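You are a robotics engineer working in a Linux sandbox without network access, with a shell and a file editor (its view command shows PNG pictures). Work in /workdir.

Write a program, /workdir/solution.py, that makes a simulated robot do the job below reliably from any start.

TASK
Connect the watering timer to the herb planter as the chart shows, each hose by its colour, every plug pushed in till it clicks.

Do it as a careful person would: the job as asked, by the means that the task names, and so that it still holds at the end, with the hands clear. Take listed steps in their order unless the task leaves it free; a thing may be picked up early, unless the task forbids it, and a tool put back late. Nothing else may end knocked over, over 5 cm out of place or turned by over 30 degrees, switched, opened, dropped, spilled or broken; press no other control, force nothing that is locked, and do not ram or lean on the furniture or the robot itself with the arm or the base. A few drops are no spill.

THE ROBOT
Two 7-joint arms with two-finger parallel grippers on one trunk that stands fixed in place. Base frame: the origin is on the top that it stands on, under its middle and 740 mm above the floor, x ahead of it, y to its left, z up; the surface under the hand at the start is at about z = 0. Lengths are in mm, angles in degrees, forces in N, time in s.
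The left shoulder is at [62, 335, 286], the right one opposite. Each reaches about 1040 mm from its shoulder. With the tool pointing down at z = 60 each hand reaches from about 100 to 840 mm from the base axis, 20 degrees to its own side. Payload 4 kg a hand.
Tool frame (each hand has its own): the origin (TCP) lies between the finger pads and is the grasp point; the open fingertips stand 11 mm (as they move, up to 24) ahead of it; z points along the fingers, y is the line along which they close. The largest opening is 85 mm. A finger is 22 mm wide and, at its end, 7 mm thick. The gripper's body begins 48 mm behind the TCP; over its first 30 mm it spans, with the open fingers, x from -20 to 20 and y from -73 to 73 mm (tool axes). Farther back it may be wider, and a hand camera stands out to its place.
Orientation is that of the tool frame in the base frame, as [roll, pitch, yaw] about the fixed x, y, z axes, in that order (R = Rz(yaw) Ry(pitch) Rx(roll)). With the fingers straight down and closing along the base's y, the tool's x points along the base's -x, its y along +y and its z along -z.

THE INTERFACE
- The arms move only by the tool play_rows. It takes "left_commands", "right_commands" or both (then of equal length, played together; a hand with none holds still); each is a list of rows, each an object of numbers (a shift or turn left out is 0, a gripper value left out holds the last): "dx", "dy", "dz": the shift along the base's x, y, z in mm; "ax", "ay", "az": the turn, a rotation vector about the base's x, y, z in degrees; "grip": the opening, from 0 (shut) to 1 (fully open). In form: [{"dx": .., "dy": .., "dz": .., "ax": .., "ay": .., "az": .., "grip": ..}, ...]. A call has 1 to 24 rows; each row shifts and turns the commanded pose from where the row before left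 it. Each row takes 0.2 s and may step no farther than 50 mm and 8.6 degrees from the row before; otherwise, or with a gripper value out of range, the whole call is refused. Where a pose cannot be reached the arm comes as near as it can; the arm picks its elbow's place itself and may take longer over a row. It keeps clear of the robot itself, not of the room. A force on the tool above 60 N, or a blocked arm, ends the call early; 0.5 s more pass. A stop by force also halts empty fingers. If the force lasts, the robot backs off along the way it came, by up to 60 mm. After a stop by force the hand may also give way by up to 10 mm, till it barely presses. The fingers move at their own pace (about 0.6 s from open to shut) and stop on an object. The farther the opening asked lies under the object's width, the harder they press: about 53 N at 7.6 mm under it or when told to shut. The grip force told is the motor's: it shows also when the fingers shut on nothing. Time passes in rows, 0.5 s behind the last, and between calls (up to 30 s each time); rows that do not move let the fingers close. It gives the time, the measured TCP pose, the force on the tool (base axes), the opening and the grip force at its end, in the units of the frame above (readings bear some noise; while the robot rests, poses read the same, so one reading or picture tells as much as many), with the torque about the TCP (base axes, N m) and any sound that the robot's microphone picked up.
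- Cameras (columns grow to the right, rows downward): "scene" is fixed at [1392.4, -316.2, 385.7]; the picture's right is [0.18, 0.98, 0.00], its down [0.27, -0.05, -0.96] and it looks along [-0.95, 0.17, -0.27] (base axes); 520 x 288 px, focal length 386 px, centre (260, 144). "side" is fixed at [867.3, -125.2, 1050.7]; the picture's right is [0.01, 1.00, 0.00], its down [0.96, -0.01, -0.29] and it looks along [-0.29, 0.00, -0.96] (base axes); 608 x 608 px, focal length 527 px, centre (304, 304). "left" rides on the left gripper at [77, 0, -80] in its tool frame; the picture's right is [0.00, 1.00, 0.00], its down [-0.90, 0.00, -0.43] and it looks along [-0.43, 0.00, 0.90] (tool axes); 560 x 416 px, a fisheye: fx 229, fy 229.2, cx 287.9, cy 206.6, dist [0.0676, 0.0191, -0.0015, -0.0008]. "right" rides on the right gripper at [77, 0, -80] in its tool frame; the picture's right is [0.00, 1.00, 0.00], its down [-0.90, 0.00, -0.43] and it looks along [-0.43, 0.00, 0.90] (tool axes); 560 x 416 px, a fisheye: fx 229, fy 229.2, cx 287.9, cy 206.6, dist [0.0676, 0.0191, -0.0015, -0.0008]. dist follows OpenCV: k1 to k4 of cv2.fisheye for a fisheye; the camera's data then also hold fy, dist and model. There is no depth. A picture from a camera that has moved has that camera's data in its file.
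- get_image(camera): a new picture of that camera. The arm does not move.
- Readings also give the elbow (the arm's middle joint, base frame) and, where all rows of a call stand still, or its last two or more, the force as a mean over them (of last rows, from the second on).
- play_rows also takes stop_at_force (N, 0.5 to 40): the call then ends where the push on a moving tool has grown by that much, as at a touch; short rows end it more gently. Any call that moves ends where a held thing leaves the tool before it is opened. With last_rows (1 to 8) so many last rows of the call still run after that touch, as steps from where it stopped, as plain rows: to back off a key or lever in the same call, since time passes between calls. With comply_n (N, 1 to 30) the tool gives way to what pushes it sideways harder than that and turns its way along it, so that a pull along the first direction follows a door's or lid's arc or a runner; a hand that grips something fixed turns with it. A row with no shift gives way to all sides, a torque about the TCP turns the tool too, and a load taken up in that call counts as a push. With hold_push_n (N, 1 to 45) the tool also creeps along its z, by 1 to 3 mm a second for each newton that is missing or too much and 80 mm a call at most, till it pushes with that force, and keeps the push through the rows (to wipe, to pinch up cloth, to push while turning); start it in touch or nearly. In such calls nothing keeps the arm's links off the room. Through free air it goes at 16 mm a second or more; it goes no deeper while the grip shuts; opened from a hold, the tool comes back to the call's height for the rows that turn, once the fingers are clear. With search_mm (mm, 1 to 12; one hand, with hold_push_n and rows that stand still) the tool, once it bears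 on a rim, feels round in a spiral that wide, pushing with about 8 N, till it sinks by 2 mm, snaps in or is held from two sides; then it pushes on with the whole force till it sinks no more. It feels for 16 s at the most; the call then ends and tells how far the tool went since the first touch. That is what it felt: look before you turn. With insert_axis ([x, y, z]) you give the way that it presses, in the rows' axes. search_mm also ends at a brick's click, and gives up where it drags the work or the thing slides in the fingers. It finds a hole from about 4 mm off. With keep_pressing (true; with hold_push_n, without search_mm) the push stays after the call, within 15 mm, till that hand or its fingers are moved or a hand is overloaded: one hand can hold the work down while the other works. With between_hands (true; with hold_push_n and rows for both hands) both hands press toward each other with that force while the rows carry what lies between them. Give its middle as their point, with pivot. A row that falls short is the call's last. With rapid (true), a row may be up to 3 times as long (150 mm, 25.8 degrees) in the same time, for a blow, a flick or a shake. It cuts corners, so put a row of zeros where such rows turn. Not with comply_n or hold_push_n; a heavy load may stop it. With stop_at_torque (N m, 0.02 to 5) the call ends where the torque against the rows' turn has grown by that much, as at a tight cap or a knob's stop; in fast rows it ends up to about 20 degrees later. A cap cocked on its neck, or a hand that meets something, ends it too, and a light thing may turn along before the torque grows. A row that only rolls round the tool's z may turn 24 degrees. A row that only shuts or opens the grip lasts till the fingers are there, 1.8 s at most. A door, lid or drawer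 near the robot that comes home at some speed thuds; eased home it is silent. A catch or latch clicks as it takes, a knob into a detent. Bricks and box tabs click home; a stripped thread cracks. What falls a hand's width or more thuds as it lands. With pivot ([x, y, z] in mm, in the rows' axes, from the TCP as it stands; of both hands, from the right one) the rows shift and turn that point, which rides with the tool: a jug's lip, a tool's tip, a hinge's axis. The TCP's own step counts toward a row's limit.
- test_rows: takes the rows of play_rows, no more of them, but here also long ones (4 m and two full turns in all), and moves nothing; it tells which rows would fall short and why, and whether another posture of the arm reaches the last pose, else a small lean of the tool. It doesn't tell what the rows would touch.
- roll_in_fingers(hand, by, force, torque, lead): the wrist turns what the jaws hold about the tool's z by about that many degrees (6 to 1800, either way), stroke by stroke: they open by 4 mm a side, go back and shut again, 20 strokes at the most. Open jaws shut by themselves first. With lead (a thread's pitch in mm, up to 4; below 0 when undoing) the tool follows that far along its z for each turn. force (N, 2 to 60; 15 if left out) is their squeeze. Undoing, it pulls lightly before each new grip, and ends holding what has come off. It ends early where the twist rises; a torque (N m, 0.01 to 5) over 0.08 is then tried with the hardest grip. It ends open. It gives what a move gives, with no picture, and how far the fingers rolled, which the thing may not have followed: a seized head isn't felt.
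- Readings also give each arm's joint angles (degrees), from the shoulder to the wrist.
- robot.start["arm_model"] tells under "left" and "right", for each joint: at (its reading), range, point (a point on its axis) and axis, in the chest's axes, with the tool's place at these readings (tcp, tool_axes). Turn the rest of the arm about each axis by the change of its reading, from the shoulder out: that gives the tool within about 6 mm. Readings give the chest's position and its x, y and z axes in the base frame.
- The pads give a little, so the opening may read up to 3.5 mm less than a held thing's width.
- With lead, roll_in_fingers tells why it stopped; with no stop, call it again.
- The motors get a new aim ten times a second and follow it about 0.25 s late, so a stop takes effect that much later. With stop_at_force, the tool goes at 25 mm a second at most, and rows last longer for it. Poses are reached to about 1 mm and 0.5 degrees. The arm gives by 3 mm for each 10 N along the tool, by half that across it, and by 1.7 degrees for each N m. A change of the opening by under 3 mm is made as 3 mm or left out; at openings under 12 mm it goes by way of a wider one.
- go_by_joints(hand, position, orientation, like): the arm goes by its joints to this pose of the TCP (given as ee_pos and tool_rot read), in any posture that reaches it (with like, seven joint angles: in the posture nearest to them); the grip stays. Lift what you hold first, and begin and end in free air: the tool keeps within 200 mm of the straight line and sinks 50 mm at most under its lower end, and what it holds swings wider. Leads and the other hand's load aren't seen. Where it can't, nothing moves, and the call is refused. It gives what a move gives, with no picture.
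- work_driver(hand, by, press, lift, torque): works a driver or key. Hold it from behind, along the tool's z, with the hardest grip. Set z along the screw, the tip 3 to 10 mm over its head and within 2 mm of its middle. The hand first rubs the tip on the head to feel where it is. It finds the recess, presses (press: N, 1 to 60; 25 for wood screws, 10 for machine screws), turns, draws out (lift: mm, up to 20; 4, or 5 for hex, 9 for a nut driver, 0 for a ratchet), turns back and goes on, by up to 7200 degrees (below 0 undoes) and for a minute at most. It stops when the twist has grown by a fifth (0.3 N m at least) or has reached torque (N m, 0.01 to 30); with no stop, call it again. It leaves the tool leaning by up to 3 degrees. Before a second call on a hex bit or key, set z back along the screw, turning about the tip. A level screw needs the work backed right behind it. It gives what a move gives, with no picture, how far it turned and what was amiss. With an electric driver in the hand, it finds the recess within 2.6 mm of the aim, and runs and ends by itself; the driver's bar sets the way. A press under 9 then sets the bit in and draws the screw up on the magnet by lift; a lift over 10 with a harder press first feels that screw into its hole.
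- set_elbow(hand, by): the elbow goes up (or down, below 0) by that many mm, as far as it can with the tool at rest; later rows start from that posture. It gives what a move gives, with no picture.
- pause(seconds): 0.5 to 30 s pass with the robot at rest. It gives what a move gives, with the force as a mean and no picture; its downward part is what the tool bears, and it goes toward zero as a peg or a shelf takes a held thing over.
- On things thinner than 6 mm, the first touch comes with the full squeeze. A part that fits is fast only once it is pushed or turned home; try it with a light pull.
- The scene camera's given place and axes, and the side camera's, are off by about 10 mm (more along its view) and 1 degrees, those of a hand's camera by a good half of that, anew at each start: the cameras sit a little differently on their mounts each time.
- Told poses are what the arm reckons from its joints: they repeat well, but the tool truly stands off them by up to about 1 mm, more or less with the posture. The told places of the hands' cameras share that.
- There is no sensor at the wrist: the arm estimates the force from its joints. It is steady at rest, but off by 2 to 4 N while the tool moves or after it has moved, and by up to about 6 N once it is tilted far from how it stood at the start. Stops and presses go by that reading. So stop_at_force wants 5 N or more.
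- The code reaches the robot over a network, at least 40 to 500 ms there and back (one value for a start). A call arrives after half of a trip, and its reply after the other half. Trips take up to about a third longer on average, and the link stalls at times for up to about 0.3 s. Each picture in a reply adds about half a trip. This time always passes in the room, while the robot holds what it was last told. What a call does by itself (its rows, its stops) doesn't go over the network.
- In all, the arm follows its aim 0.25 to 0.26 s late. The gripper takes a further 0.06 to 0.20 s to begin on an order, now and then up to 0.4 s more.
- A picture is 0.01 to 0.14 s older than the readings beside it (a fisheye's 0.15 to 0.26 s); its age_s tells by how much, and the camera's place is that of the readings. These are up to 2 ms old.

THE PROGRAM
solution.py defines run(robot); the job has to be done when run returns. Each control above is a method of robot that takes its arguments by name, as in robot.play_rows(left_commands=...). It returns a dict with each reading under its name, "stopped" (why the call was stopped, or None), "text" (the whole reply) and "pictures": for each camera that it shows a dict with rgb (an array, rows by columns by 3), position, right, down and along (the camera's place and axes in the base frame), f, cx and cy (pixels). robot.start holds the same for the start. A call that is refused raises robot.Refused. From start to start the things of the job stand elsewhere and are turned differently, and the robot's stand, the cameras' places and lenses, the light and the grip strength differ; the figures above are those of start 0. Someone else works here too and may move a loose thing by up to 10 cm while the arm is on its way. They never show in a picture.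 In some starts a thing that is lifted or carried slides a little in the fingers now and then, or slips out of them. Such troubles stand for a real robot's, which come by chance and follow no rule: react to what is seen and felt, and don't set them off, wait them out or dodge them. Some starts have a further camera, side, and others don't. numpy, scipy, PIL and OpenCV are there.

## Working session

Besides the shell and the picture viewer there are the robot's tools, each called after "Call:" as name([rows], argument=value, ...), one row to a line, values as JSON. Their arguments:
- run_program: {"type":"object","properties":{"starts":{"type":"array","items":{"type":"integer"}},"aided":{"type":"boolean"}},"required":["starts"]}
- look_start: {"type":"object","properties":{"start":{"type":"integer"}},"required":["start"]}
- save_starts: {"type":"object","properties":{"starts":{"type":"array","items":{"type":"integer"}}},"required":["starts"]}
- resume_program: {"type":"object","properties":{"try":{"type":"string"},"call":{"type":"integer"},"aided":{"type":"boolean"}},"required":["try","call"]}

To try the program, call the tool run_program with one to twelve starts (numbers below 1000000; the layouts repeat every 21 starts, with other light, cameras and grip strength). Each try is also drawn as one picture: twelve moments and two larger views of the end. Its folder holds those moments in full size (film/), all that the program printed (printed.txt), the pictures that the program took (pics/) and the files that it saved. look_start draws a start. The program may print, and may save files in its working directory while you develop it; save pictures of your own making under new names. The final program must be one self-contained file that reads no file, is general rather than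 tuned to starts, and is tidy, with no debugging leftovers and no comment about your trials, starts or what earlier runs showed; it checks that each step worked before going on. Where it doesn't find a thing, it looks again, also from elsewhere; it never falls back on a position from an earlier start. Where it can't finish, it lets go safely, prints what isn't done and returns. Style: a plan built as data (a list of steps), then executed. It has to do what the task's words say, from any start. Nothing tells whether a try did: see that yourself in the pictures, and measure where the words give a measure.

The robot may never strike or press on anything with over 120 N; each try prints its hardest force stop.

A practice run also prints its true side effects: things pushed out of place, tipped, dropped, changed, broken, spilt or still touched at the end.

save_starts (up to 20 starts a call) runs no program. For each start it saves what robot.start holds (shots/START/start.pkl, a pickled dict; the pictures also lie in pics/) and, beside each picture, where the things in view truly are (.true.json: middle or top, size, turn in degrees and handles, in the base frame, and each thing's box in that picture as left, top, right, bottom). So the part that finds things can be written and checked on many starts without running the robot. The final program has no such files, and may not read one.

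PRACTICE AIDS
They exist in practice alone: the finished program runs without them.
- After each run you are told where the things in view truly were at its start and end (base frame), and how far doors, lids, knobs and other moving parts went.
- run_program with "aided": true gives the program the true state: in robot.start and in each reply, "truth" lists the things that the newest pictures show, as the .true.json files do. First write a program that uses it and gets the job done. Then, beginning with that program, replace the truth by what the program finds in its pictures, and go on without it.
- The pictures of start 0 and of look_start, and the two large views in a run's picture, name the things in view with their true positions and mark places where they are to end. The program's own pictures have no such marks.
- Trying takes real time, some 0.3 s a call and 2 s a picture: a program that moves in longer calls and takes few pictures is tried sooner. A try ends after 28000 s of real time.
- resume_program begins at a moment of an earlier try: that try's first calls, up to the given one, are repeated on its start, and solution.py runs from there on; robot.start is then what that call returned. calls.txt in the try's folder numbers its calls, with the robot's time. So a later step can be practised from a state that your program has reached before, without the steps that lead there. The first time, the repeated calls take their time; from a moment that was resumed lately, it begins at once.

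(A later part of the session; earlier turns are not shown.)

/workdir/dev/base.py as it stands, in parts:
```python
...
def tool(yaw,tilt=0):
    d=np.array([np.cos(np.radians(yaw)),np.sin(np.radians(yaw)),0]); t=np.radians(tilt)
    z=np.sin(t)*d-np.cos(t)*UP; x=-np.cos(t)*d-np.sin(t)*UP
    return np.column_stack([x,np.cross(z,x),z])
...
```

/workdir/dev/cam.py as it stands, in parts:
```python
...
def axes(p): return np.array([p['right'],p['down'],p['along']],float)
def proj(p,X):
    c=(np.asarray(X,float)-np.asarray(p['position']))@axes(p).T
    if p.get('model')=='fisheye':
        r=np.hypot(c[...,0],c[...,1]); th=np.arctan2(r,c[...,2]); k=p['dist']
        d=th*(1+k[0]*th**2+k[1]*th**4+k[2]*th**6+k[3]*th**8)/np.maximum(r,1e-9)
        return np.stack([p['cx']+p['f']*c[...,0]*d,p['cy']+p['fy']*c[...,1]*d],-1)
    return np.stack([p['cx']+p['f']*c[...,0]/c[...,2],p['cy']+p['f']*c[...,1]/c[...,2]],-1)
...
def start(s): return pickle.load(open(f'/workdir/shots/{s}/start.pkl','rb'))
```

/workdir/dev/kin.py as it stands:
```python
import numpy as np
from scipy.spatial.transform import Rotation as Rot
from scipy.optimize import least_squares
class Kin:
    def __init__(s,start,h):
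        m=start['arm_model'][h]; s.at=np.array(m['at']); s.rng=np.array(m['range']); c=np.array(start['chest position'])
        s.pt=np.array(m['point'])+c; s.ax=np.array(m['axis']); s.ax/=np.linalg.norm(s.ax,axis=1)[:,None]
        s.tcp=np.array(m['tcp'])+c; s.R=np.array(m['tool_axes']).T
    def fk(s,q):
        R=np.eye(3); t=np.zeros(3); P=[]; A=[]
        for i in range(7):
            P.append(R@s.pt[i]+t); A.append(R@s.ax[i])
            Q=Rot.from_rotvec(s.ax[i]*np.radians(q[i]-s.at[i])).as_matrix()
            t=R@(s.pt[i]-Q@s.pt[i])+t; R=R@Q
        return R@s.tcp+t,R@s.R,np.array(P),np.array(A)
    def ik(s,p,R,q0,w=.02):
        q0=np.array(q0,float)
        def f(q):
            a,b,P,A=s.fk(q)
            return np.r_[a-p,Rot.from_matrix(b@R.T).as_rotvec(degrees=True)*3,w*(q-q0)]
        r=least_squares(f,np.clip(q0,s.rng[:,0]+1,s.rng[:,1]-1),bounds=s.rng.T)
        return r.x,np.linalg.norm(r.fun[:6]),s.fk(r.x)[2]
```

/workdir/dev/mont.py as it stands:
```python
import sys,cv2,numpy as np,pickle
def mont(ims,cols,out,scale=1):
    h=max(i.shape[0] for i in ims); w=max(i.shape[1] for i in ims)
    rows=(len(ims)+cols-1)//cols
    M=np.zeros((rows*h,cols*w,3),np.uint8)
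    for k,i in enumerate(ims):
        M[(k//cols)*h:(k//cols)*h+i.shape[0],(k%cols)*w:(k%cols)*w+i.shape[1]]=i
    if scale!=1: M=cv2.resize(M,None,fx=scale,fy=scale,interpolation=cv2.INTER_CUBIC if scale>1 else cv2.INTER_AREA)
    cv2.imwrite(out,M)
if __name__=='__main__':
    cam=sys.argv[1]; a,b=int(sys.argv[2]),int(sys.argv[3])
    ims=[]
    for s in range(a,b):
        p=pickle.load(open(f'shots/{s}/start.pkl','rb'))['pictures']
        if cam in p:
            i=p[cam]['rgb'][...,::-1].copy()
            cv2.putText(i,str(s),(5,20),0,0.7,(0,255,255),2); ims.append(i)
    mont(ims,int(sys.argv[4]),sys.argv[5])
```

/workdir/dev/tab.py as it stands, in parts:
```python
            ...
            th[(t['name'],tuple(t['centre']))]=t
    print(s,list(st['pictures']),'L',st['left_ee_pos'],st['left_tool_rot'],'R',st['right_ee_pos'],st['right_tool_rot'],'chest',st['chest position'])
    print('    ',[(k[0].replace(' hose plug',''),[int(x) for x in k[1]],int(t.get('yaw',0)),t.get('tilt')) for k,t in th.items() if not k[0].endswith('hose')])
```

View /workdir/dev/a.png

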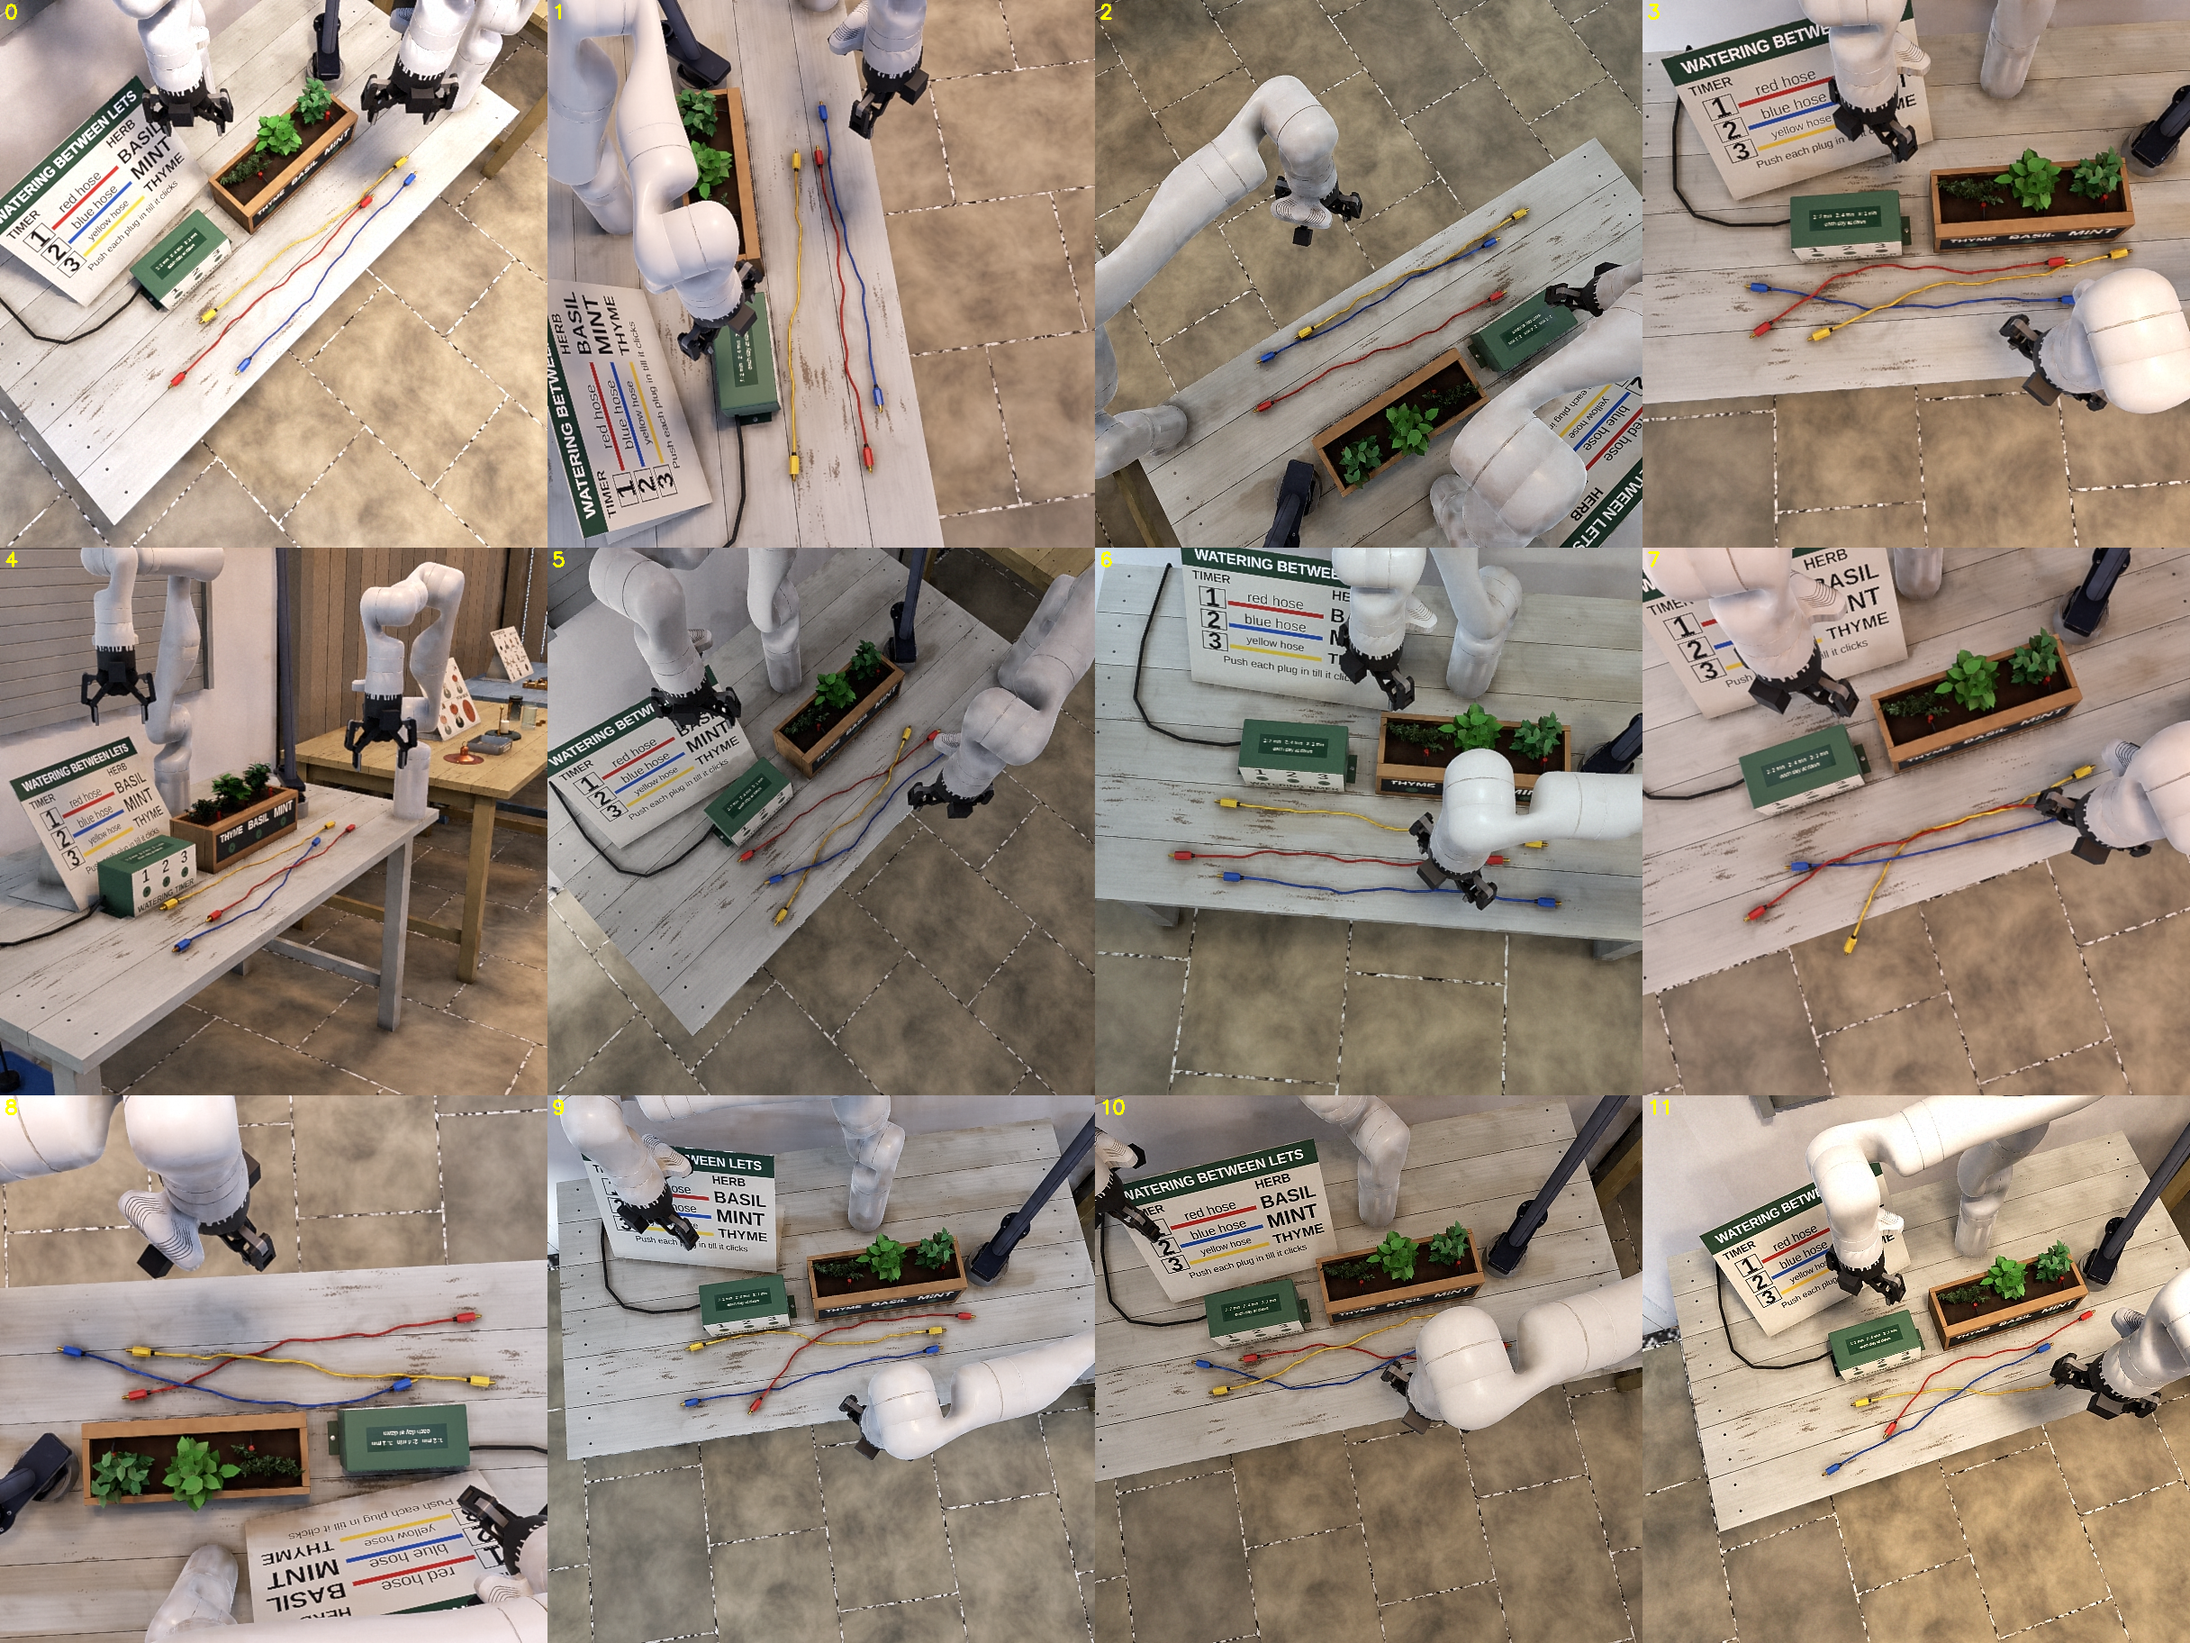

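View /workdir/dev/b.png

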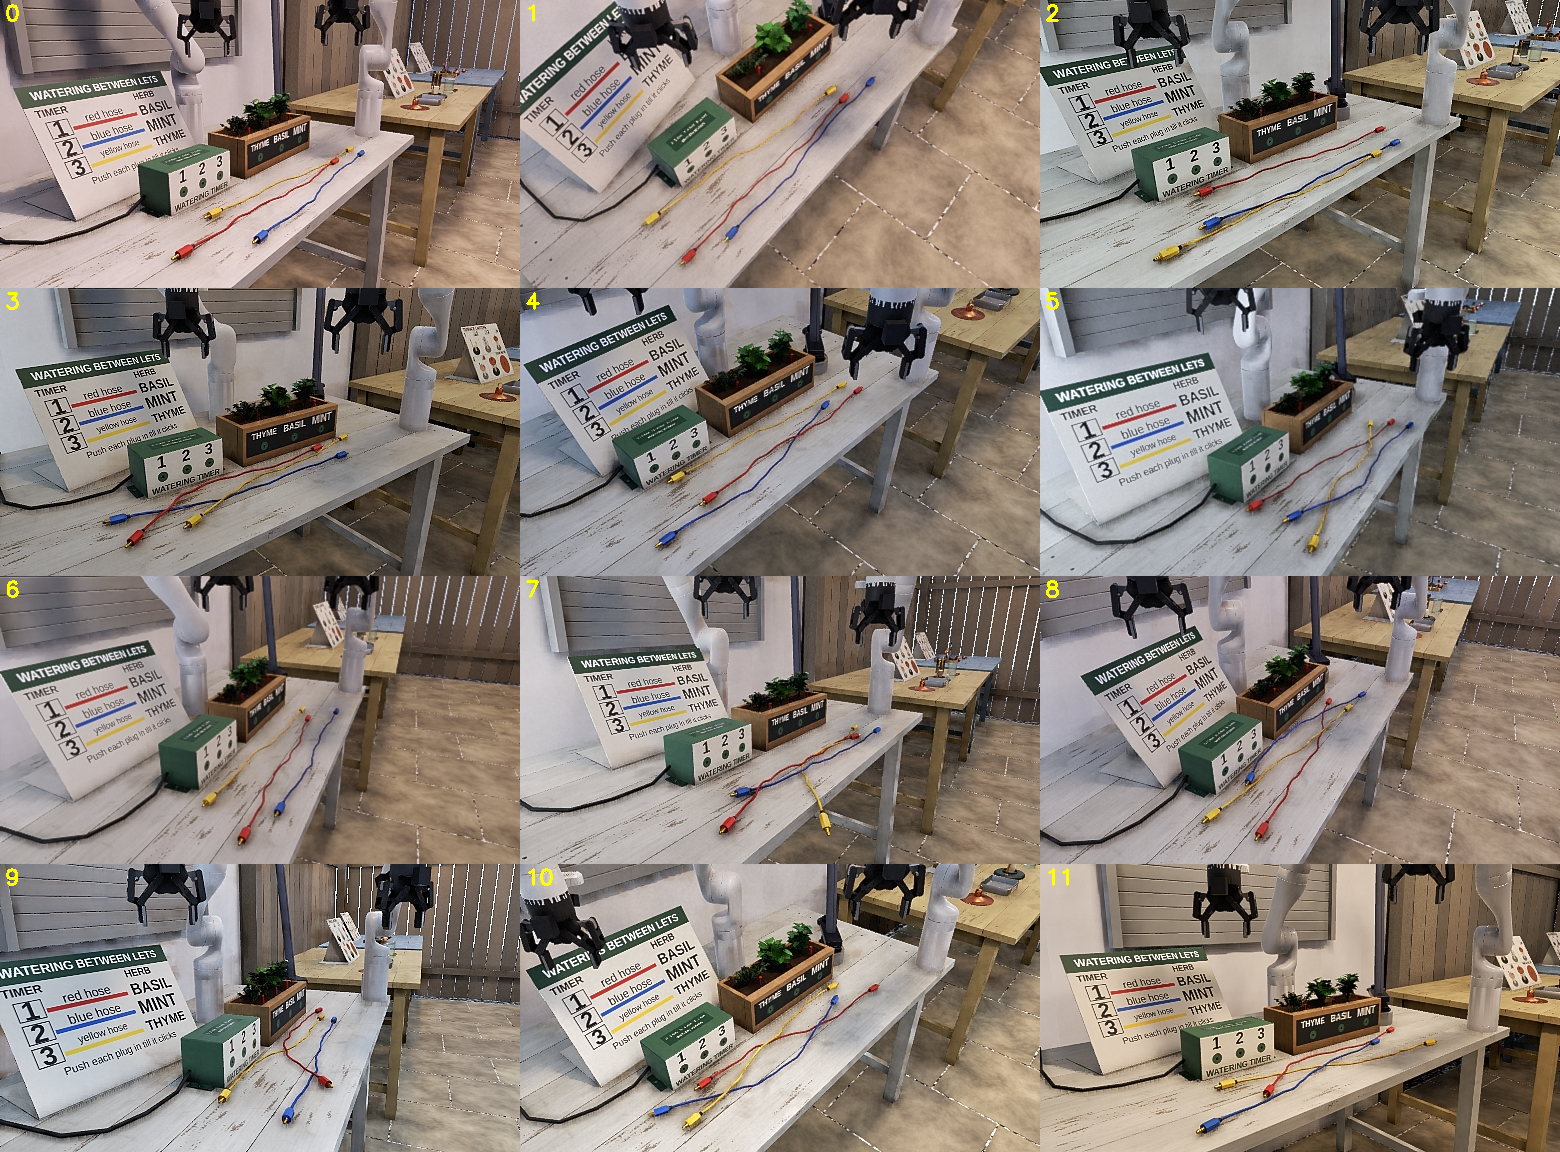

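```bash
cd /workdir; cat > dev/t1.py <<'E'
from cam import *
from mont import mont
np.set_printoptions(suppress=True,linewidth=200,precision=0)
ims=[]
for s in range(40):
    st=start(s)
    print(s,np.array(st['left_ee_pos']),np.array(st['left_tool_rot'])[2:],np.array(st['left_joint angles']),'|',np.array(st['right_ee_pos']),np.array(st['right_tool_rot'])[2:],np.array(st['right_joint angles']),np.array(st['chest position']))
print(start(0)['arm_model']['right']['range'])
for s in range(21):
    st=start(s); p=st['pictures']['side']
    xs=np.arange(0,900,2.); ys=np.arange(-700,300,2.)
    X,Y=np.meshgrid(xs,ys,indexing='ij')
    uv=proj(p,np.stack([X,Y,X*0+90],-1)).astype(np.float32)
    im=cv2.remap(p['rgb'],uv[...,0],uv[...,1],cv2.INTER_LINEAR)[...,::-1].copy()
    cv2.putText(im,str(s),(5,20),0,0.7,(0,255,255),2); ims.append(im)
mont(ims,6,'a.png',.65)
E
cd dev; python t1.py
```

```text
0 [366.  85. 352.] [180.] [ 20.  12. -24.  85.   5.  83. 136.] | [ 368. -275.  325.] [180.] [117. -31.  73. 104.  30.  87. 131.] [  0.  -0. 286.]
1 [458. -31. 390.] [180.] [ 42.  33.  -0.  46.   0. 101. 138.] | [ 466. -419.  350.] [180.] [  32.   22.   66.   84.  -20.   88. -147.] [ -0.   0. 286.]
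2 [540.  53. 320.] [180.] [ 19.  37. -24.  55.  14.  91. 142.] | [ 476. -434.  292.] [-180.] [  28.   25.   64.   90.  -23.   79. -142.] [  0.  -0. 286.]
3 [539.  64. 328.] [180.] [ 20.  35. -19.  55.  11.  91. 144.] | [ 430. -332.  291.] [180.] [-54.  41. -95.  97.  41.  88. 136.] [  0.   0. 286.]
4 [539.  65. 294.] [180.] [ 17.  36. -24.  61.  14.  86. 142.] | [ 420. -449.  382.] [-180.] [  38.   17.   76.   85.  -16.   91. -142.] [ -0.  -0. 286.]
5 [543.   3. 282.] [-180.] [ 26.  41. -20.  53.  13.  87. 139.] | [ 404. -447.  367.] [180.] [  38.   12.   71.   90.  -11.   86. -147.] [  0.  -0. 286.]
6 [460. -13. 377.] [180.] [ 40.  31.  -1.  52.   0.  97. 139.] | [ 344. -305.  374.] [180.] [107. -32.  62.  99.  28.  96. 134.] [ -0.   0. 286.]
7 [447. 110. 302.] [180.] [  8.  22. -33.  83.  12.  78. 139.] | [ 459. -290.  369.] [180.] [-42.  33. -85.  80.  33.  96. 142.] [  0.   0. 286.]
8 [458. -36. 388.] [-180.] [ 44.  33.   4.  46.  -2. 101. 139.] | [ 419. -514.  348.] [-180.] [  10.   15.   50.   86.  -12.   84. -140.] [ -0.  -0. 286.]
9 [543.   1. 316.] [180.] [ 27.  41. -19.  46.  12.  94. 140.] | [ 472. -518.  338.] [-180.] [   7.   23.   49.   78.  -18.   86. -139.] [ -0.  -0. 286.]
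10 [460.   5. 377.] [180.] [ 38.  29.  -1.  56.   1.  96. 141.] | [ 461. -611.  291.] [180.] [ -17.   27.   30.   77.  -13.   79. -134.] [  0.  -0. 286.]
11 [460.  11. 390.] [-180.] [ 33.  29. -10.  53.   5.  98. 138.] | [ 427. -413.  316.] [180.] [  45.   22.   82.   96.  -22.   82. -141.] [  0.   0. 286.]
12 [542.  34. 311.] [180.] [ 24.  38. -18.  53.  11.  90. 142.] | [ 388. -493.  357.] [-180.] [   4.    8.   36.   90.   -4.   84. -148.] [  0.   0. 286.]
13 [460.   1. 362.] [180.] [ 40.  29.   0.  58.  -0.  93. 141.] | [ 443. -512.  363.] [-180.] [   6.   18.   45.   80.  -12.   88. -142.] [ -0.  -0. 286.]
14 [544.  18. 284.] [180.] [ 25.  40. -18.  55.  11.  87. 141.] | [ 431. -563.  324.] [-180.] [ -12.   18.   28.   83.   -9.   81. -139.] [  0.   0. 286.]
15 [543. -11. 319.] [180.] [ 35.  41.  -0.  44.   0.  95. 145.] | [ 446. -388.  321.] [-180.] [  46.   23.   79.   93.  -23.   83. -145.] [ -0.   0. 286.]
16 [457. -46. 390.] [-180.] [ 43.  35.   0.  43.  -0. 103. 137.] | [ 419. -466.  378.] [-180.] [  27.   14.   63.   84.  -12.   89. -145.] [ -0.   0. 286.]
17 [458.  44. 390.] [-180.] [ 26.  26. -17.  59.   7.  96. 139.] | [ 473. -392.  340.] [-180.] [  39.   25.   73.   85.  -23.   88. -147.] [  0.  -0. 286.]
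18 [460. -17. 360.] [180.] [ 45.  31.   9.  55.  -5.  94. 142.] | [ 415. -353.  334.] [180.] [113. -33.  81.  96.  33.  90. 146.] [ -0.   0. 286.]
19 [459.  30. 390.] [-180.] [ 34.  27.  -6.  57.   3.  97. 141.] | [ 430. -464.  329.] [-180.] [  24.   16.   59.   91.  -14.   81. -144.] [  0.  -0. 286.]
20 [542.  35. 322.] [180.] [ 23.  38. -20.  51.  12.  92. 142.] | [ 453. -394.  344.] [180.] [  42.   22.   75.   88.  -21.   87. -147.] [ -0.  -0. 286.]
21 [368.  78. 386.] [180.] [ 40.  12.   0.  79.  -0.  90. 141.] | [ 470. -273.  290.] [180.] [-37.  33. -74.  90.  32.  81. 141.] [  0.   0. 286.]
22 [460. -16. 390.] [180.] [ 40.  31.  -1.  49.   0. 100. 139.] | [ 456. -431.  326.] [-180.] [  36.   24.   75.   89.  -24.   85. -140.] [ -0.   0. 286.]
23 [540.  63. 310.] [-180.] [ 18.  36. -24.  58.  14.  88. 142.] | [ 520. -412.  316.] [180.] [  29.   33.   70.   79.  -31.   89. -142.] [ -0.   0. 286.]
24 [542.  36. 325.] [180.] [ 25.  38. -15.  51.   9.  92. 144.] | [ 298. -730.  289.] [180.] [ -54.   22.    8.   82.   -3.   76. -118.] [ -0.  -0. 286.]
25 [543.  34. 294.] [-180.] [ 23.  38. -18.  56.  11.  87. 142.] | [ 527. -426.  319.] [180.] [  24.   32.   63.   77.  -28.   88. -144.] [ -0.  -0. 286.]
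26 [541.  48. 306.] [180.] [ 21.  37. -21.  57.  12.  88. 142.] | [ 351. -297.  384.] [180.] [110. -31.  64.  97.  27.  97. 134.] [ -0.   0. 286.]
27 [458.  40. 369.] [-180.] [ 31.  26.  -9.  62.   4.  92. 141.] | [ 426. -460.  344.] [-180.] [  28.   16.   64.   89.  -14.   84. -144.] [  0.   0. 286.]
28 [442. 127. 342.] [180.] [  6.  20. -32.  79.  10.  84. 142.] | [ 427. -336.  298.] [180.] [-55.  40. -95.  97.  40.  88. 137.] [ -0.  -0. 286.]
29 [543. -15. 290.] [-180.] [ 32.  42. -10.  48.   7.  90. 141.] | [ 394. -488.  320.] [180.] [   6.    9.   37.   96.   -6.   77. -148.] [ -0.   0. 286.]
30 [460.  -5. 382.] [180.] [ 35.  30. -10.  52.   5.  98. 137.] | [ 405. -451.  344.] [180.] [  31.   11.   62.   93.  -10.   82. -148.] [  0.   0. 286.]
31 [459. -20. 385.] [180.] [ 41.  32.  -0.  49.   0.  99. 139.] | [ 395. -456.  322.] [-180.] [  28.    9.   57.   98.   -8.   77. -149.] [ -0.  -0. 286.]
32 [459. -30. 375.] [180.] [ 41.  32.  -2.  49.   1.  98. 138.] | [ 468. -417.  341.] [180.] [  33.   22.   67.   85.  -20.   86. -146.] [  0.   0. 286.]
33 [460. -18. 359.] [-180.] [ 18.  40. -57.  54.  33. 100. 119.] | [ 422. -502.  328.] [180.] [  12.   15.   50.   90.  -12.   80. -141.] [ -0.  -0. 286.]
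34 [457.  52. 377.] [180.] [ 29.  24. -10.  63.   4.  93. 142.] | [ 474. -409.  328.] [180.] [  37.   28.   77.   86.  -27.   87. -141.] [ -0.  -0. 286.]
35 [460.   4. 380.] [-180.] [ 34.  29. -10.  54.   5.  96. 138.] | [ 391. -490.  341.] [-180.] [   5.    8.   37.   93.   -5.   81. -148.] [  0.  -0. 286.]
36 [460.   7. 364.] [-180.] [ 38.  28.  -1.  58.   1.  93. 141.] | [ 417. -468.  316.] [-180.] [  25.   15.   60.   94.  -13.   78. -143.] [ -0.  -0. 286.]
37 [459.  26. 374.] [180.] [ 36.  27.  -2.  60.   1.  94. 142.] | [ 409. -454.  357.] [-180.] [  33.   12.   66.   90.  -11.   85. -146.] [  0.  -0. 286.]
38 [540.  61. 285.] [-180.] [ 17.  37. -25.  62.  14.  84. 141.] | [ 500. -405.  283.] [-180.] [  31.   29.   65.   88.  -27.   80. -144.] [  0.   0. 286.]
39 [543.   2. 326.] [-180.] [ 34.  40.  -1.  45.   0.  95. 146.] | [ 465. -421.  353.] [180.] [  32.   21.   66.   83.  -20.   88. -147.] [  0.   0. 286.]
[[-175.0, 175.0], [-126.0, 126.0], [-175.0, 175.0], [2.0, 145.0], [-175.0, 175.0], [-117.0, 117.0], [-175.0, 175.0]]
```

View /workdir/dev/a.png

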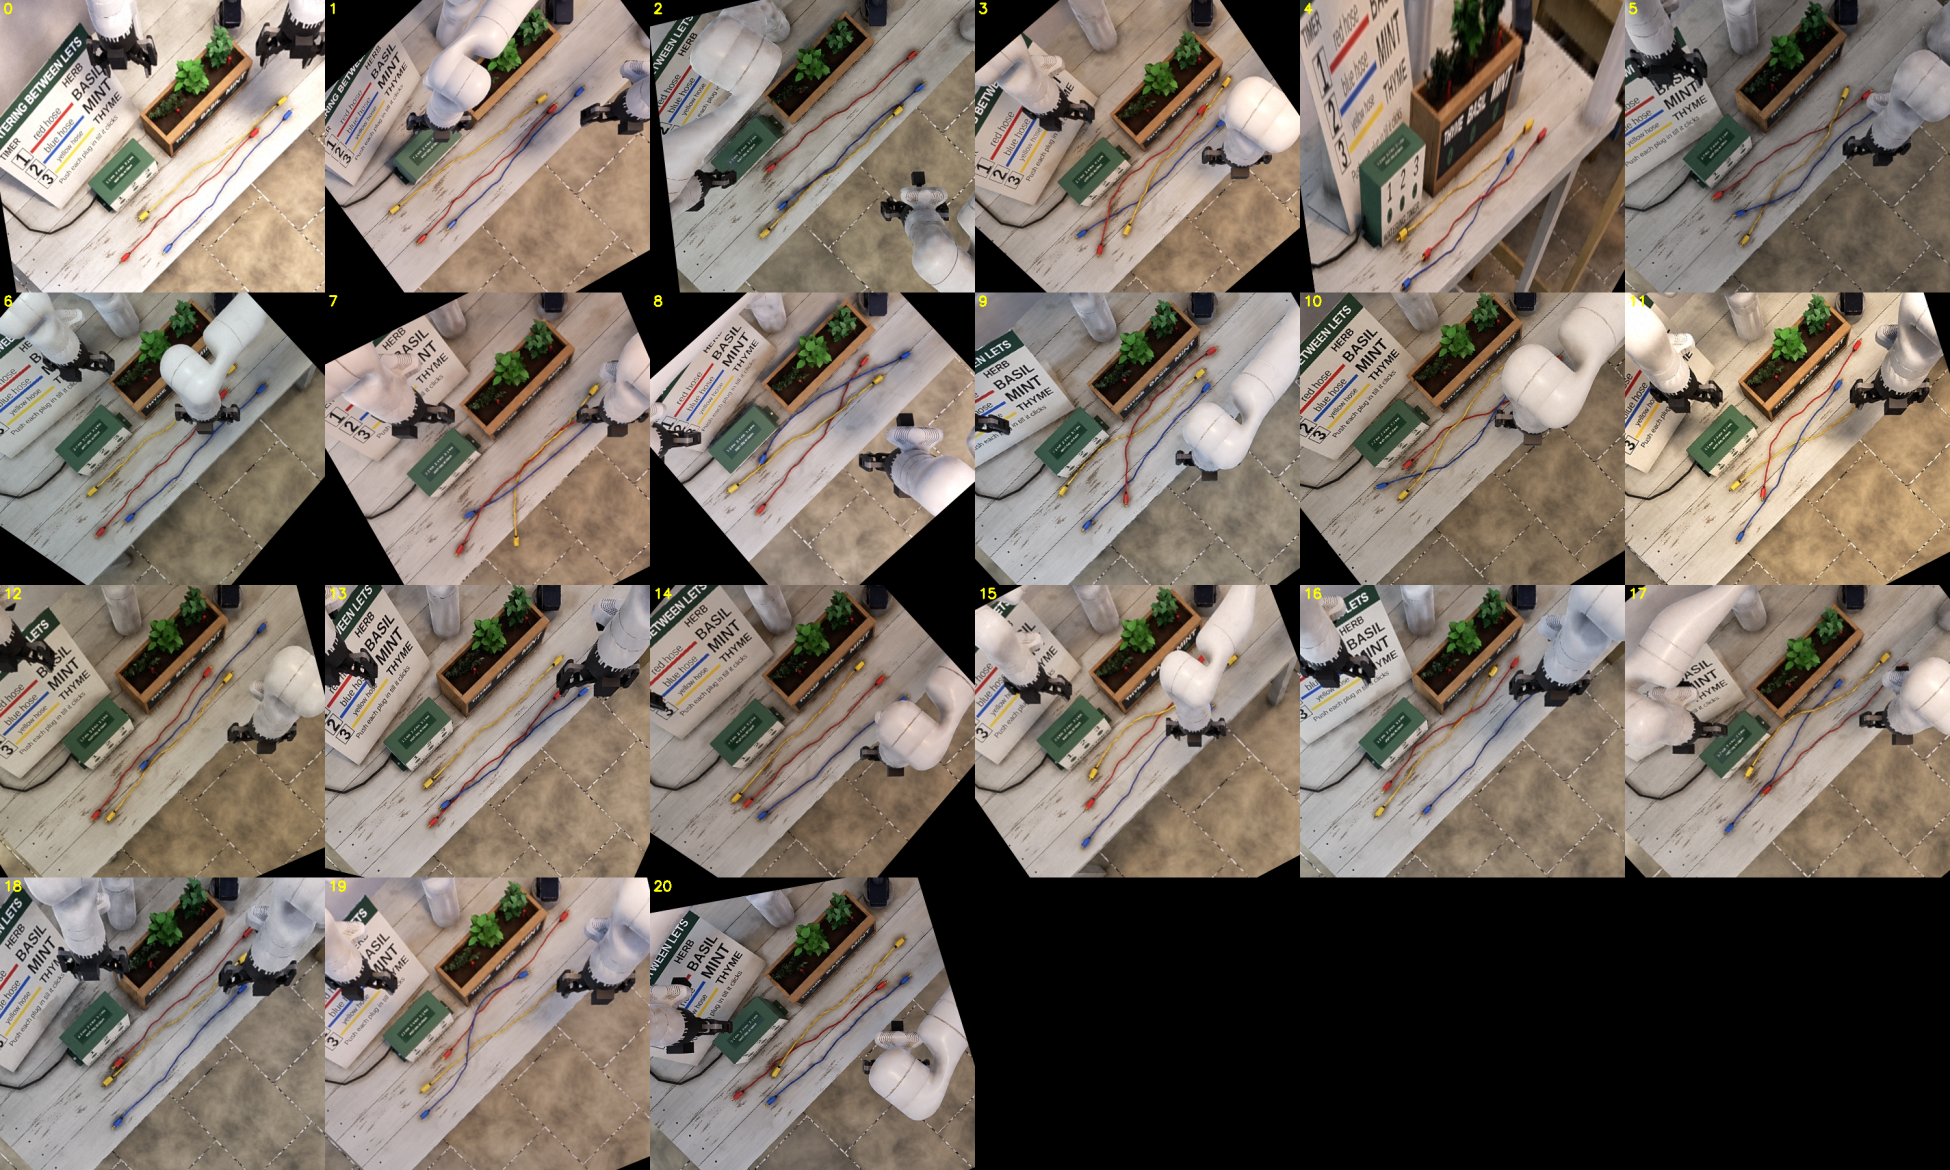

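```bash
cd /workdir; df -h . | tail -1; du -sh runs; cat > dev/t2.py <<'E'
from cam import *
from kin import *
from base import tool
np.set_printoptions(suppress=True,linewidth=200,precision=3)
for s in (0,1,2,7,24):
    st=start(s)
    for h in ('left','right'):
        p=st['pictures'][h]; R=Rot.from_euler('xyz',st[h+'_tool_rot'],degrees=True).as_matrix()
        print(s,h,R.T@(np.array(p['position'])-st[h+'_ee_pos']),(axes(p)@R).ravel(),p['f'],p['cx'],p['cy'],p['rgb'].shape)
print(p.keys())
np.set_printoptions(precision=0)
for h,P,R,like in (('right',[580,-240,400],tool(-120,0),[10,20,0,70,0,90,50]),('left',[380,130,400],tool(-150,0),[20,10,0,90,0,80,-60])):
  for s in range(40):
    st=start(s); K=Kin(st,h)
    p0=np.array(st[h+'_ee_pos']); R0=Rot.from_euler('xyz',st[h+'_tool_rot'],degrees=True).as_matrix()
    q0,e,_=K.ik([p0[0],p0[1],400],R0,st[h+'_joint angles'])
    q1,e1,_=K.ik(P,R,like)
    lo=[min(K.fk(q0+(q1-q0)*t)[0][2] for t in np.linspace(0,1,21)),min(K.fk(q0+(q1-q0)*t)[2][3][2] for t in np.linspace(0,1,21))]
    dev=max(np.linalg.norm(K.fk(q0+(q1-q0)*t)[0]-(np.array([p0[0],p0[1],400])*(1-t)+np.array(P)*t)) for t in np.linspace(0,1,21))
    if s<25: print(h,s,round(e,1),round(e1,1),q1,np.array(lo),round(dev))
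E
cd dev; python t2.py
```

```text
/dev/vda        252G  1.9G   80G   3% /
308M	runs
0 left [ 77.3    -0.035 -80.   ] [ 0.001  1.    -0.001 -0.903  0.    -0.43  -0.43   0.002  0.903] 229.0 287.9 206.6 (416, 560, 3)
0 right [ 76.26   -0.1   -80.233] [ 0.     1.    -0.    -0.902  0.    -0.431 -0.431  0.     0.902] 229.0 287.9 206.6 (416, 560, 3)
1 left [ 77.503   0.829 -80.   ] [ 0.     1.    -0.001 -0.903 -0.    -0.43  -0.43   0.001  0.903] 229.0 287.9 206.6 (416, 560, 3)
1 right [ 76.26   -0.1   -80.333] [ 0.001  1.     0.    -0.903  0.001 -0.429 -0.429  0.     0.903] 229.0 287.9 206.6 (416, 560, 3)
2 left [ 76.841   0.466 -80.266] [ 0.001  1.     0.002 -0.902  0.001 -0.431 -0.431 -0.001  0.902] 229.0 287.9 206.6 (416, 560, 3)
2 right [ 76.74    0.034 -80.366] [-0.001  1.     0.001 -0.902 -0.    -0.431 -0.431 -0.002  0.902] 229.0 287.9 206.6 (416, 560, 3)
7 left [ 77.2   0.2 -79.9] [-0.001  1.     0.001 -0.903 -0.    -0.429 -0.429 -0.002  0.903] 229.0 287.9 206.6 (416, 560, 3)
7 right [ 76.4  -0.1 -80.2] [-0.002  1.     0.001 -0.903 -0.001 -0.429 -0.429 -0.002  0.903] 229.0 287.9 206.6 (416, 560, 3)
24 left [ 76.7  -0.8 -80. ] [-0.001  1.    -0.    -0.902 -0.001 -0.432 -0.432  0.     0.902] 229.0 287.9 206.6 (416, 560, 3)
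24 right [ 77.2   -0.04 -80.4 ] [-0.001  1.    -0.    -0.902 -0.001 -0.432 -0.432 -0.     0.902] 229.0 287.9 206.6 (416, 560, 3)
dict_keys(['position', 'right', 'down', 'along', 'f', 'cx', 'cy', 'fy', 'dist', 'model', 'age_s', 'rgb'])
right 0 0.0 0.0 [ 10.  32.   1.  46.  -0. 102.  50.] [400. 644.] 142
right 1 0.0 0.0 [ 10.  32.   1.  47.  -0. 102.  51.] [389. 645.] 15
right 2 0.0 0.0 [ 10.  32.   1.  47.  -0. 102.  51.] [388. 644.] 17
right 3 0.0 0.0 [ 10.  32.   1.  47.  -0. 102.  51.] [357. 633.] 44
right 4 0.0 0.0 [ 10.  32.   1.  47.  -0. 102.  51.] [393. 645.] 19
right 5 0.0 0.0 [ 10.  32.   1.  46.  -0. 102.  51.] [399. 644.] 19
right 6 0.0 0.0 [ 10.  32.   1.  46.  -0. 102.  51.] [400. 644.] 136
right 7 0.0 0.0 [ 10.  32.   1.  47.  -0. 102.  51.] [368. 644.] 32
right 8 0.0 0.0 [ 10.  32.   1.  46.  -0. 102.  51.] [399. 644.] 29
right 9 0.0 0.0 [ 10.  32.   1.  46.  -0. 102.  51.] [393. 644.] 24
right 10 0.0 0.0 [ 10.  31.   1.  47.  -0. 102.  51.] [397. 645.] 39
right 11 0.0 0.0 [ 10.  32.   1.  47.  -0. 102.  51.] [387. 645.] 18
right 12 0.0 0.0 [ 10.  31.   1.  47.  -0. 102.  51.] [400. 645.] 32
right 13 0.0 0.0 [ 10.  32.   1.  46.  -0. 102.  51.] [398. 644.] 26
right 14 0.0 0.0 [ 10.  31.   1.  47.  -0. 102.  51.] [400. 645.] 36
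right 15 0.0 0.0 [ 10.  32.   1.  46.  -0. 102.  51.] [386. 644.] 16
right 16 0.0 0.0 [ 10.  32.   1.  46.  -0. 102.  51.] [398. 644.] 21
right 17 0.0 0.0 [ 10.  32.   1.  47.  -0. 102.  51.] [384. 644.] 18
right 18 0.0 0.0 [ 10.  32.   1.  47.  -0. 102.  51.] [400. 645.] 162
right 19 0.0 0.0 [ 10.  32.   1.  46.  -0. 102.  51.] [398. 644.] 19
right 20 0.0 0.0 [ 10.  32.   1.  46.  -0. 102.  51.] [387. 644.] 16
right 21 0.0 0.0 [ 10.  32.   1.  47.  -0. 102.  51.] [377. 644.] 24
right 22 0.0 0.0 [ 10.  31.   1.  47.  -0. 102.  51.] [384. 645.] 20
right 23 0.0 0.0 [ 10.  32.   1.  46.  -0. 102.  51.] [377. 643.] 24
right 24 0.0 0.0 [ 10.  32.   1.  46.  -0. 102.  51.] [400. 644.] 90
left 0 0.0 0.0 [ 27.   9.  -5.  80.   1.  91. -63.] [399. 698.] 1
left 1 0.0 0.0 [ 27.   9.  -5.  80.   1.  91. -63.] [400. 637.] 15
left 2 0.0 0.0 [ 27.   9.  -5.  80.   1.  91. -63.] [400. 616.] 15
left 3 0.0 0.0 [ 27.   9.  -5.  80.   1.  91. -63.] [400. 624.] 14
left 4 0.0 0.0 [ 27.   9.  -5.  80.   1.  91. -63.] [400. 623.] 14
left 5 0.0 0.0 [ 27.   9.  -5.  80.   1.  91. -63.] [400. 584.] 25
left 6 0.0 0.0 [ 28.   9.  -5.  80.   1.  91. -63.] [400. 645.] 12
left 7 0.0 0.0 [ 27.   9.  -5.  80.   1.  91. -63.] [398. 679.] 4
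left 8 0.0 0.0 [ 27.   9.  -5.  80.   1.  91. -63.] [400. 635.] 16
left 9 0.0 0.0 [ 27.   9.  -5.  80.   1.  91. -63.] [400. 582.] 25
left 10 0.0 0.0 [ 27.   9.  -5.  80.   1.  91. -63.] [400. 653.] 9
left 11 0.0 0.0 [ 28.   9.  -5.  80.   1.  91. -63.] [400. 654.] 8
left 12 0.0 0.0 [ 27.   9.  -5.  80.   1.  91. -63.] [400. 607.] 18
left 13 0.0 0.0 [ 27.   9.  -5.  80.   1.  91. -63.] [400. 651.] 10
left 14 0.0 0.0 [ 27.   9.  -5.  80.   1.  91. -63.] [400. 597.] 21
left 15 0.0 0.0 [ 27.   9.  -5.  80.   1.  91. -63.] [400. 571.] 30
left 16 0.0 0.0 [ 27.   9.  -5.  80.   1.  91. -63.] [400. 629.] 17
left 17 0.0 0.0 [ 27.   9.  -5.  80.   1.  91. -63.] [400. 664.] 4
left 18 0.0 0.0 [ 27.   9.  -5.  80.   1.  91. -63.] [400. 644.] 13
left 19 0.0 0.0 [ 27.   9.  -5.  80.   1.  91. -63.] [400. 662.] 6
left 20 0.0 0.0 [ 27.   9.  -5.  80.   1.  91. -63.] [400. 607.] 18
left 21 0.0 0.0 [ 28.   9.  -5.  80.   1.  91. -63.] [400. 698.] 1
left 22 0.0 0.0 [ 27.   9.  -5.  80.   1.  91. -63.] [400. 644.] 12
left 23 0.0 0.0 [ 27.   9.  -5.  80.   1.  91. -63.] [400. 622.] 14
left 24 0.0 0.0 [ 27.   9.  -5.  80.   1.  91. -63.] [400. 610.] 17
```

```bash
mkdir -p /workdir/dev/parts; cd /workdir/dev/parts; cat > p0_head.py <<'E'
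"""Connect the watering timer to the herb planter as the chart shows.

The hands find the two boxes and their sockets, read the chart, and build a plan with one step
for each plug. A step finds its plug, takes it, pushes it in till it clicks and checks its seat.
Lengths are in mm, angles in degrees, forces in N.
"""
from dataclasses import dataclass, field
from itertools import permutations, product

import cv2
import numpy as np
from scipy.optimize import least_squares
from scipy.spatial.transform import Rotation

UP = np.array([0.0, 0.0, 1.0])


class Trouble(Exception):
    """A step did not work; the message says why."""


# ---------------------------------------------------------------- geometry

def heading(yaw):
    return np.array([np.cos(np.radians(yaw)), np.sin(np.radians(yaw)), 0.0])


def yaw_of(vector):
    return float(np.degrees(np.arctan2(vector[1], vector[0])))


def wrap(angle):
    return (angle + 180.0) % 360.0 - 180.0


def unit(vector):
    return vector / np.linalg.norm(vector, axis=-1, keepdims=True)


def turn(rotation_vector):
    return Rotation.from_rotvec(rotation_vector, degrees=True).as_matrix()


def turn_between(start, end):
    return Rotation.from_matrix(end @ start.T).as_rotvec(degrees=True)


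def tool_frame(yaw, tilt=0.0, roll=0.0):
    """Tool axes for a plug that points along yaw, with the camera behind the plug.

    tilt swings the fingers forward from straight down; roll turns the tool about the plug.
    """
    ahead, t = heading(yaw), np.radians(tilt)
    z = np.sin(t) * ahead - np.cos(t) * UP
    x = -np.cos(t) * ahead - np.sin(t) * UP
    return turn(ahead * roll) @ np.column_stack([x, np.cross(z, x), z])


E
cat > p1_robot.py <<'E'
# ---------------------------------------------------------------- cameras and arms

CAMERA_PLACE = np.array([77.0, 0.0, -80.2])
CAMERA_AXES = np.array([[0.0, 1.0, 0.0], [-0.9031, 0.0, -0.4295], [-0.4295, 0.0, 0.9031]])


class View:
    """A picture of a hand's fisheye camera, with the tool pose that it was taken at."""

    def __init__(self, picture, arm):
        self.rgb = np.asarray(picture["rgb"], np.float32)
        self.focal = np.array([picture["f"], picture.get("fy", picture["f"])])
        self.centre = np.array([picture["cx"], picture["cy"]])
        self.lens = np.array(picture.get("dist", np.zeros(4)))
        self.arm, self.tcp, self.tool, self.gap = arm, arm.position, arm.frame, arm.gap

    def camera(self, mount=None):
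        """The camera's place and axes; mount is its shift and turn off its nominal seat."""
        mount = self.arm.mount if mount is None else mount
        axes = CAMERA_AXES @ self.tool.T
        return self.tcp + self.tool @ CAMERA_PLACE + mount[:3] @ axes, turn(mount[3:]).T @ axes

    @property
    def place(self):
        return self.camera()[0]

    def stretch(self, angle):
        return np.polyval(np.r_[self.lens[::-1], 1.0], angle ** 2)

    def project(self, points, mount=None):
        place, axes = self.camera(mount)
        local = (np.asarray(points, float) - place) @ axes.T
        radius = np.maximum(np.hypot(local[..., 0], local[..., 1]), 1e-9)
        angle = np.minimum(np.arctan2(radius, local[..., 2]), 1.7)
        scale = angle * self.stretch(angle) / radius
        return self.centre + self.focal * local[..., :2] * scale[..., None]

    def rays(self, pixels):
        flat = (np.asarray(pixels, float) - self.centre) / self.focal
        bent = np.maximum(np.linalg.norm(flat, axis=-1), 1e-9)
        angle = bent
        for _ in range(15):
            angle = bent / self.stretch(angle)
        local = np.concatenate([flat * (np.sin(angle) / bent)[..., None], np.cos(angle)[..., None]], -1)
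        return local @ self.camera()[1]

    def on_level(self, pixels, height):
        """Where the rays through these pixels meet a level plane."""
        rays, place = self.rays(pixels), self.place
        return place + rays * ((height - place[2]) / np.minimum(rays[..., 2], -1e-3))[..., None]

    def sample(self, points, image=None):
        """The image's values at a two-dimensional array of points."""
        pixels = self.project(points).astype(np.float32)
        return cv2.remap(self.rgb if image is None else image, pixels[..., 0], pixels[..., 1], cv2.INTER_LINEAR)


class Arm:
    """One arm with its gripper and camera, and its latest readings."""

    def __init__(self, robot, name):
        self.robot, self.name = robot, name
        self.mount = np.zeros(6)
        self.read(robot.start)

    def read(self, reply):
        self.position = np.array(reply[self.name + "_ee_pos"], float)
        self.frame = Rotation.from_euler("xyz", reply[self.name + "_tool_rot"], degrees=True).as_matrix()
        self.force = np.array(reply.get(self.name + "_mean force", reply[self.name + "_wrist_force"]), float)
        self.gap = reply[self.name + "_finger_gap"]
        self.stopped, self.heard = reply.get("stopped"), str(reply.get("heard") or "")

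    def rows(self, shift, rotation=np.zeros(3), step=40.0, grip=None):
        count = int(np.ceil(max(np.linalg.norm(shift) / step, np.linalg.norm(rotation) / 8.0, 1.0)))
        row = dict(zip(("dx", "dy", "dz", "ax", "ay", "az"), map(float, np.r_[shift, rotation] / count)))
        if grip is not None:
            row["grip"] = float(grip)
        return [row] * count

    def play(self, rows, **options):
        for first in range(0, len(rows), 24):
            self.read(self.robot.play_rows(**{self.name + "_commands": rows[first:first + 24]}, **options))
            if self.stopped:
                break

    def move(self, position, frame=None, step=40.0, grip=None, **options):
        """Go straight to a pose, and let the arm come to rest there."""
        rotation = np.zeros(3) if frame is None else turn_between(self.frame, frame)
        self.play(self.rows(position - self.position, rotation, step, grip) + [{}] * 2, **options)

    def take_posture(self, position, frame, joints):
        orientation = Rotation.from_matrix(frame).as_euler("xyz", degrees=True)
        self.read(self.robot.go_by_joints(hand=self.name, position=[float(v) for v in position],
                                          orientation=[float(v) for v in orientation], like=joints))

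    def look(self):
        return View(self.robot.get_image(camera=self.name)["pictures"][self.name], self)


E
cat > ../debug.py <<'E'

# ---- development hooks (not part of the final program)
import pickle, traceback
np.set_printoptions(suppress=True, linewidth=220, precision=1)
LOG=[]; TAG=['']
class Spy:
    def __init__(s, robot): s.r=robot; s.start=robot.start; s.Refused=robot.Refused; s.truth=robot.start.get('truth'); s.n=0
    def __getattr__(s,k):
        f=getattr(s.r,k)
        def g(**a):
            s.n+=1
            r=f(**a)
            if r.get('truth') is not None and k=='get_image': s.truth=r['truth']
            if r.get('stopped'): print('   [%d] STOPPED'%s.n,r['stopped'])
            if r.get('heard'): print('   [%d] heard'%s.n,r['heard'])
            return r
        return g
_look=Arm.look
def _spy_look(self):
    v=_look(self); v.no=self.robot.n
    LOG.append(dict(no=v.no,hand=self.name,tcp=v.tcp,tool=v.tool,gap=v.gap,mount=self.mount.copy(),tag=TAG[0],truth=self.robot.truth,
                    fn=traceback.extract_stack()[-2].name))
    return v
Arm.look=_spy_look
_run=run
def run(robot):
    try: _run(Spy(robot))
    finally: pickle.dump(LOG,open('log.pkl','wb'))
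E
cat > ../x_survey.py <<'E'
def run(robot):
    L,R=Arm(robot,'left'),Arm(robot,'right')
    for a,p,yaw,q in ((L,[380,130,400],-150,[25,10,0,80,0,90,-60]),(R,[580,-240,400],-120,[10,30,0,50,0,100,50])):
        a.move(np.r_[a.position[:2],400])
        a.take_posture(p,tool_frame(yaw),q)
        a.play([{}]*2)
    L.look(); R.look(); robot.get_image(camera='scene')
    for a,C in ((R,np.array([558,-304,45.])),(L,np.array([318,-63,45.]))):
        n=heading(45); u=heading(-45)
        for du,dn,z,yaw,tilt in ((0,120,200,-135,25),(0,110,90,-135,30),(50,110,80,-180,20),(-50,110,80,-90,20),(0,120,230,-135,0)):
            a.move(C+u*du+n*dn+UP*(z-45),tool_frame(yaw,tilt)); a.look()
        a.move(np.array([580,-240,400.]) if a is R else np.array([380,130,400.]))
E
cd ..; cat parts/p0_head.py parts/p1_robot.py x_survey.py debug.py > ../solution.py
```

```text
(no output)
```

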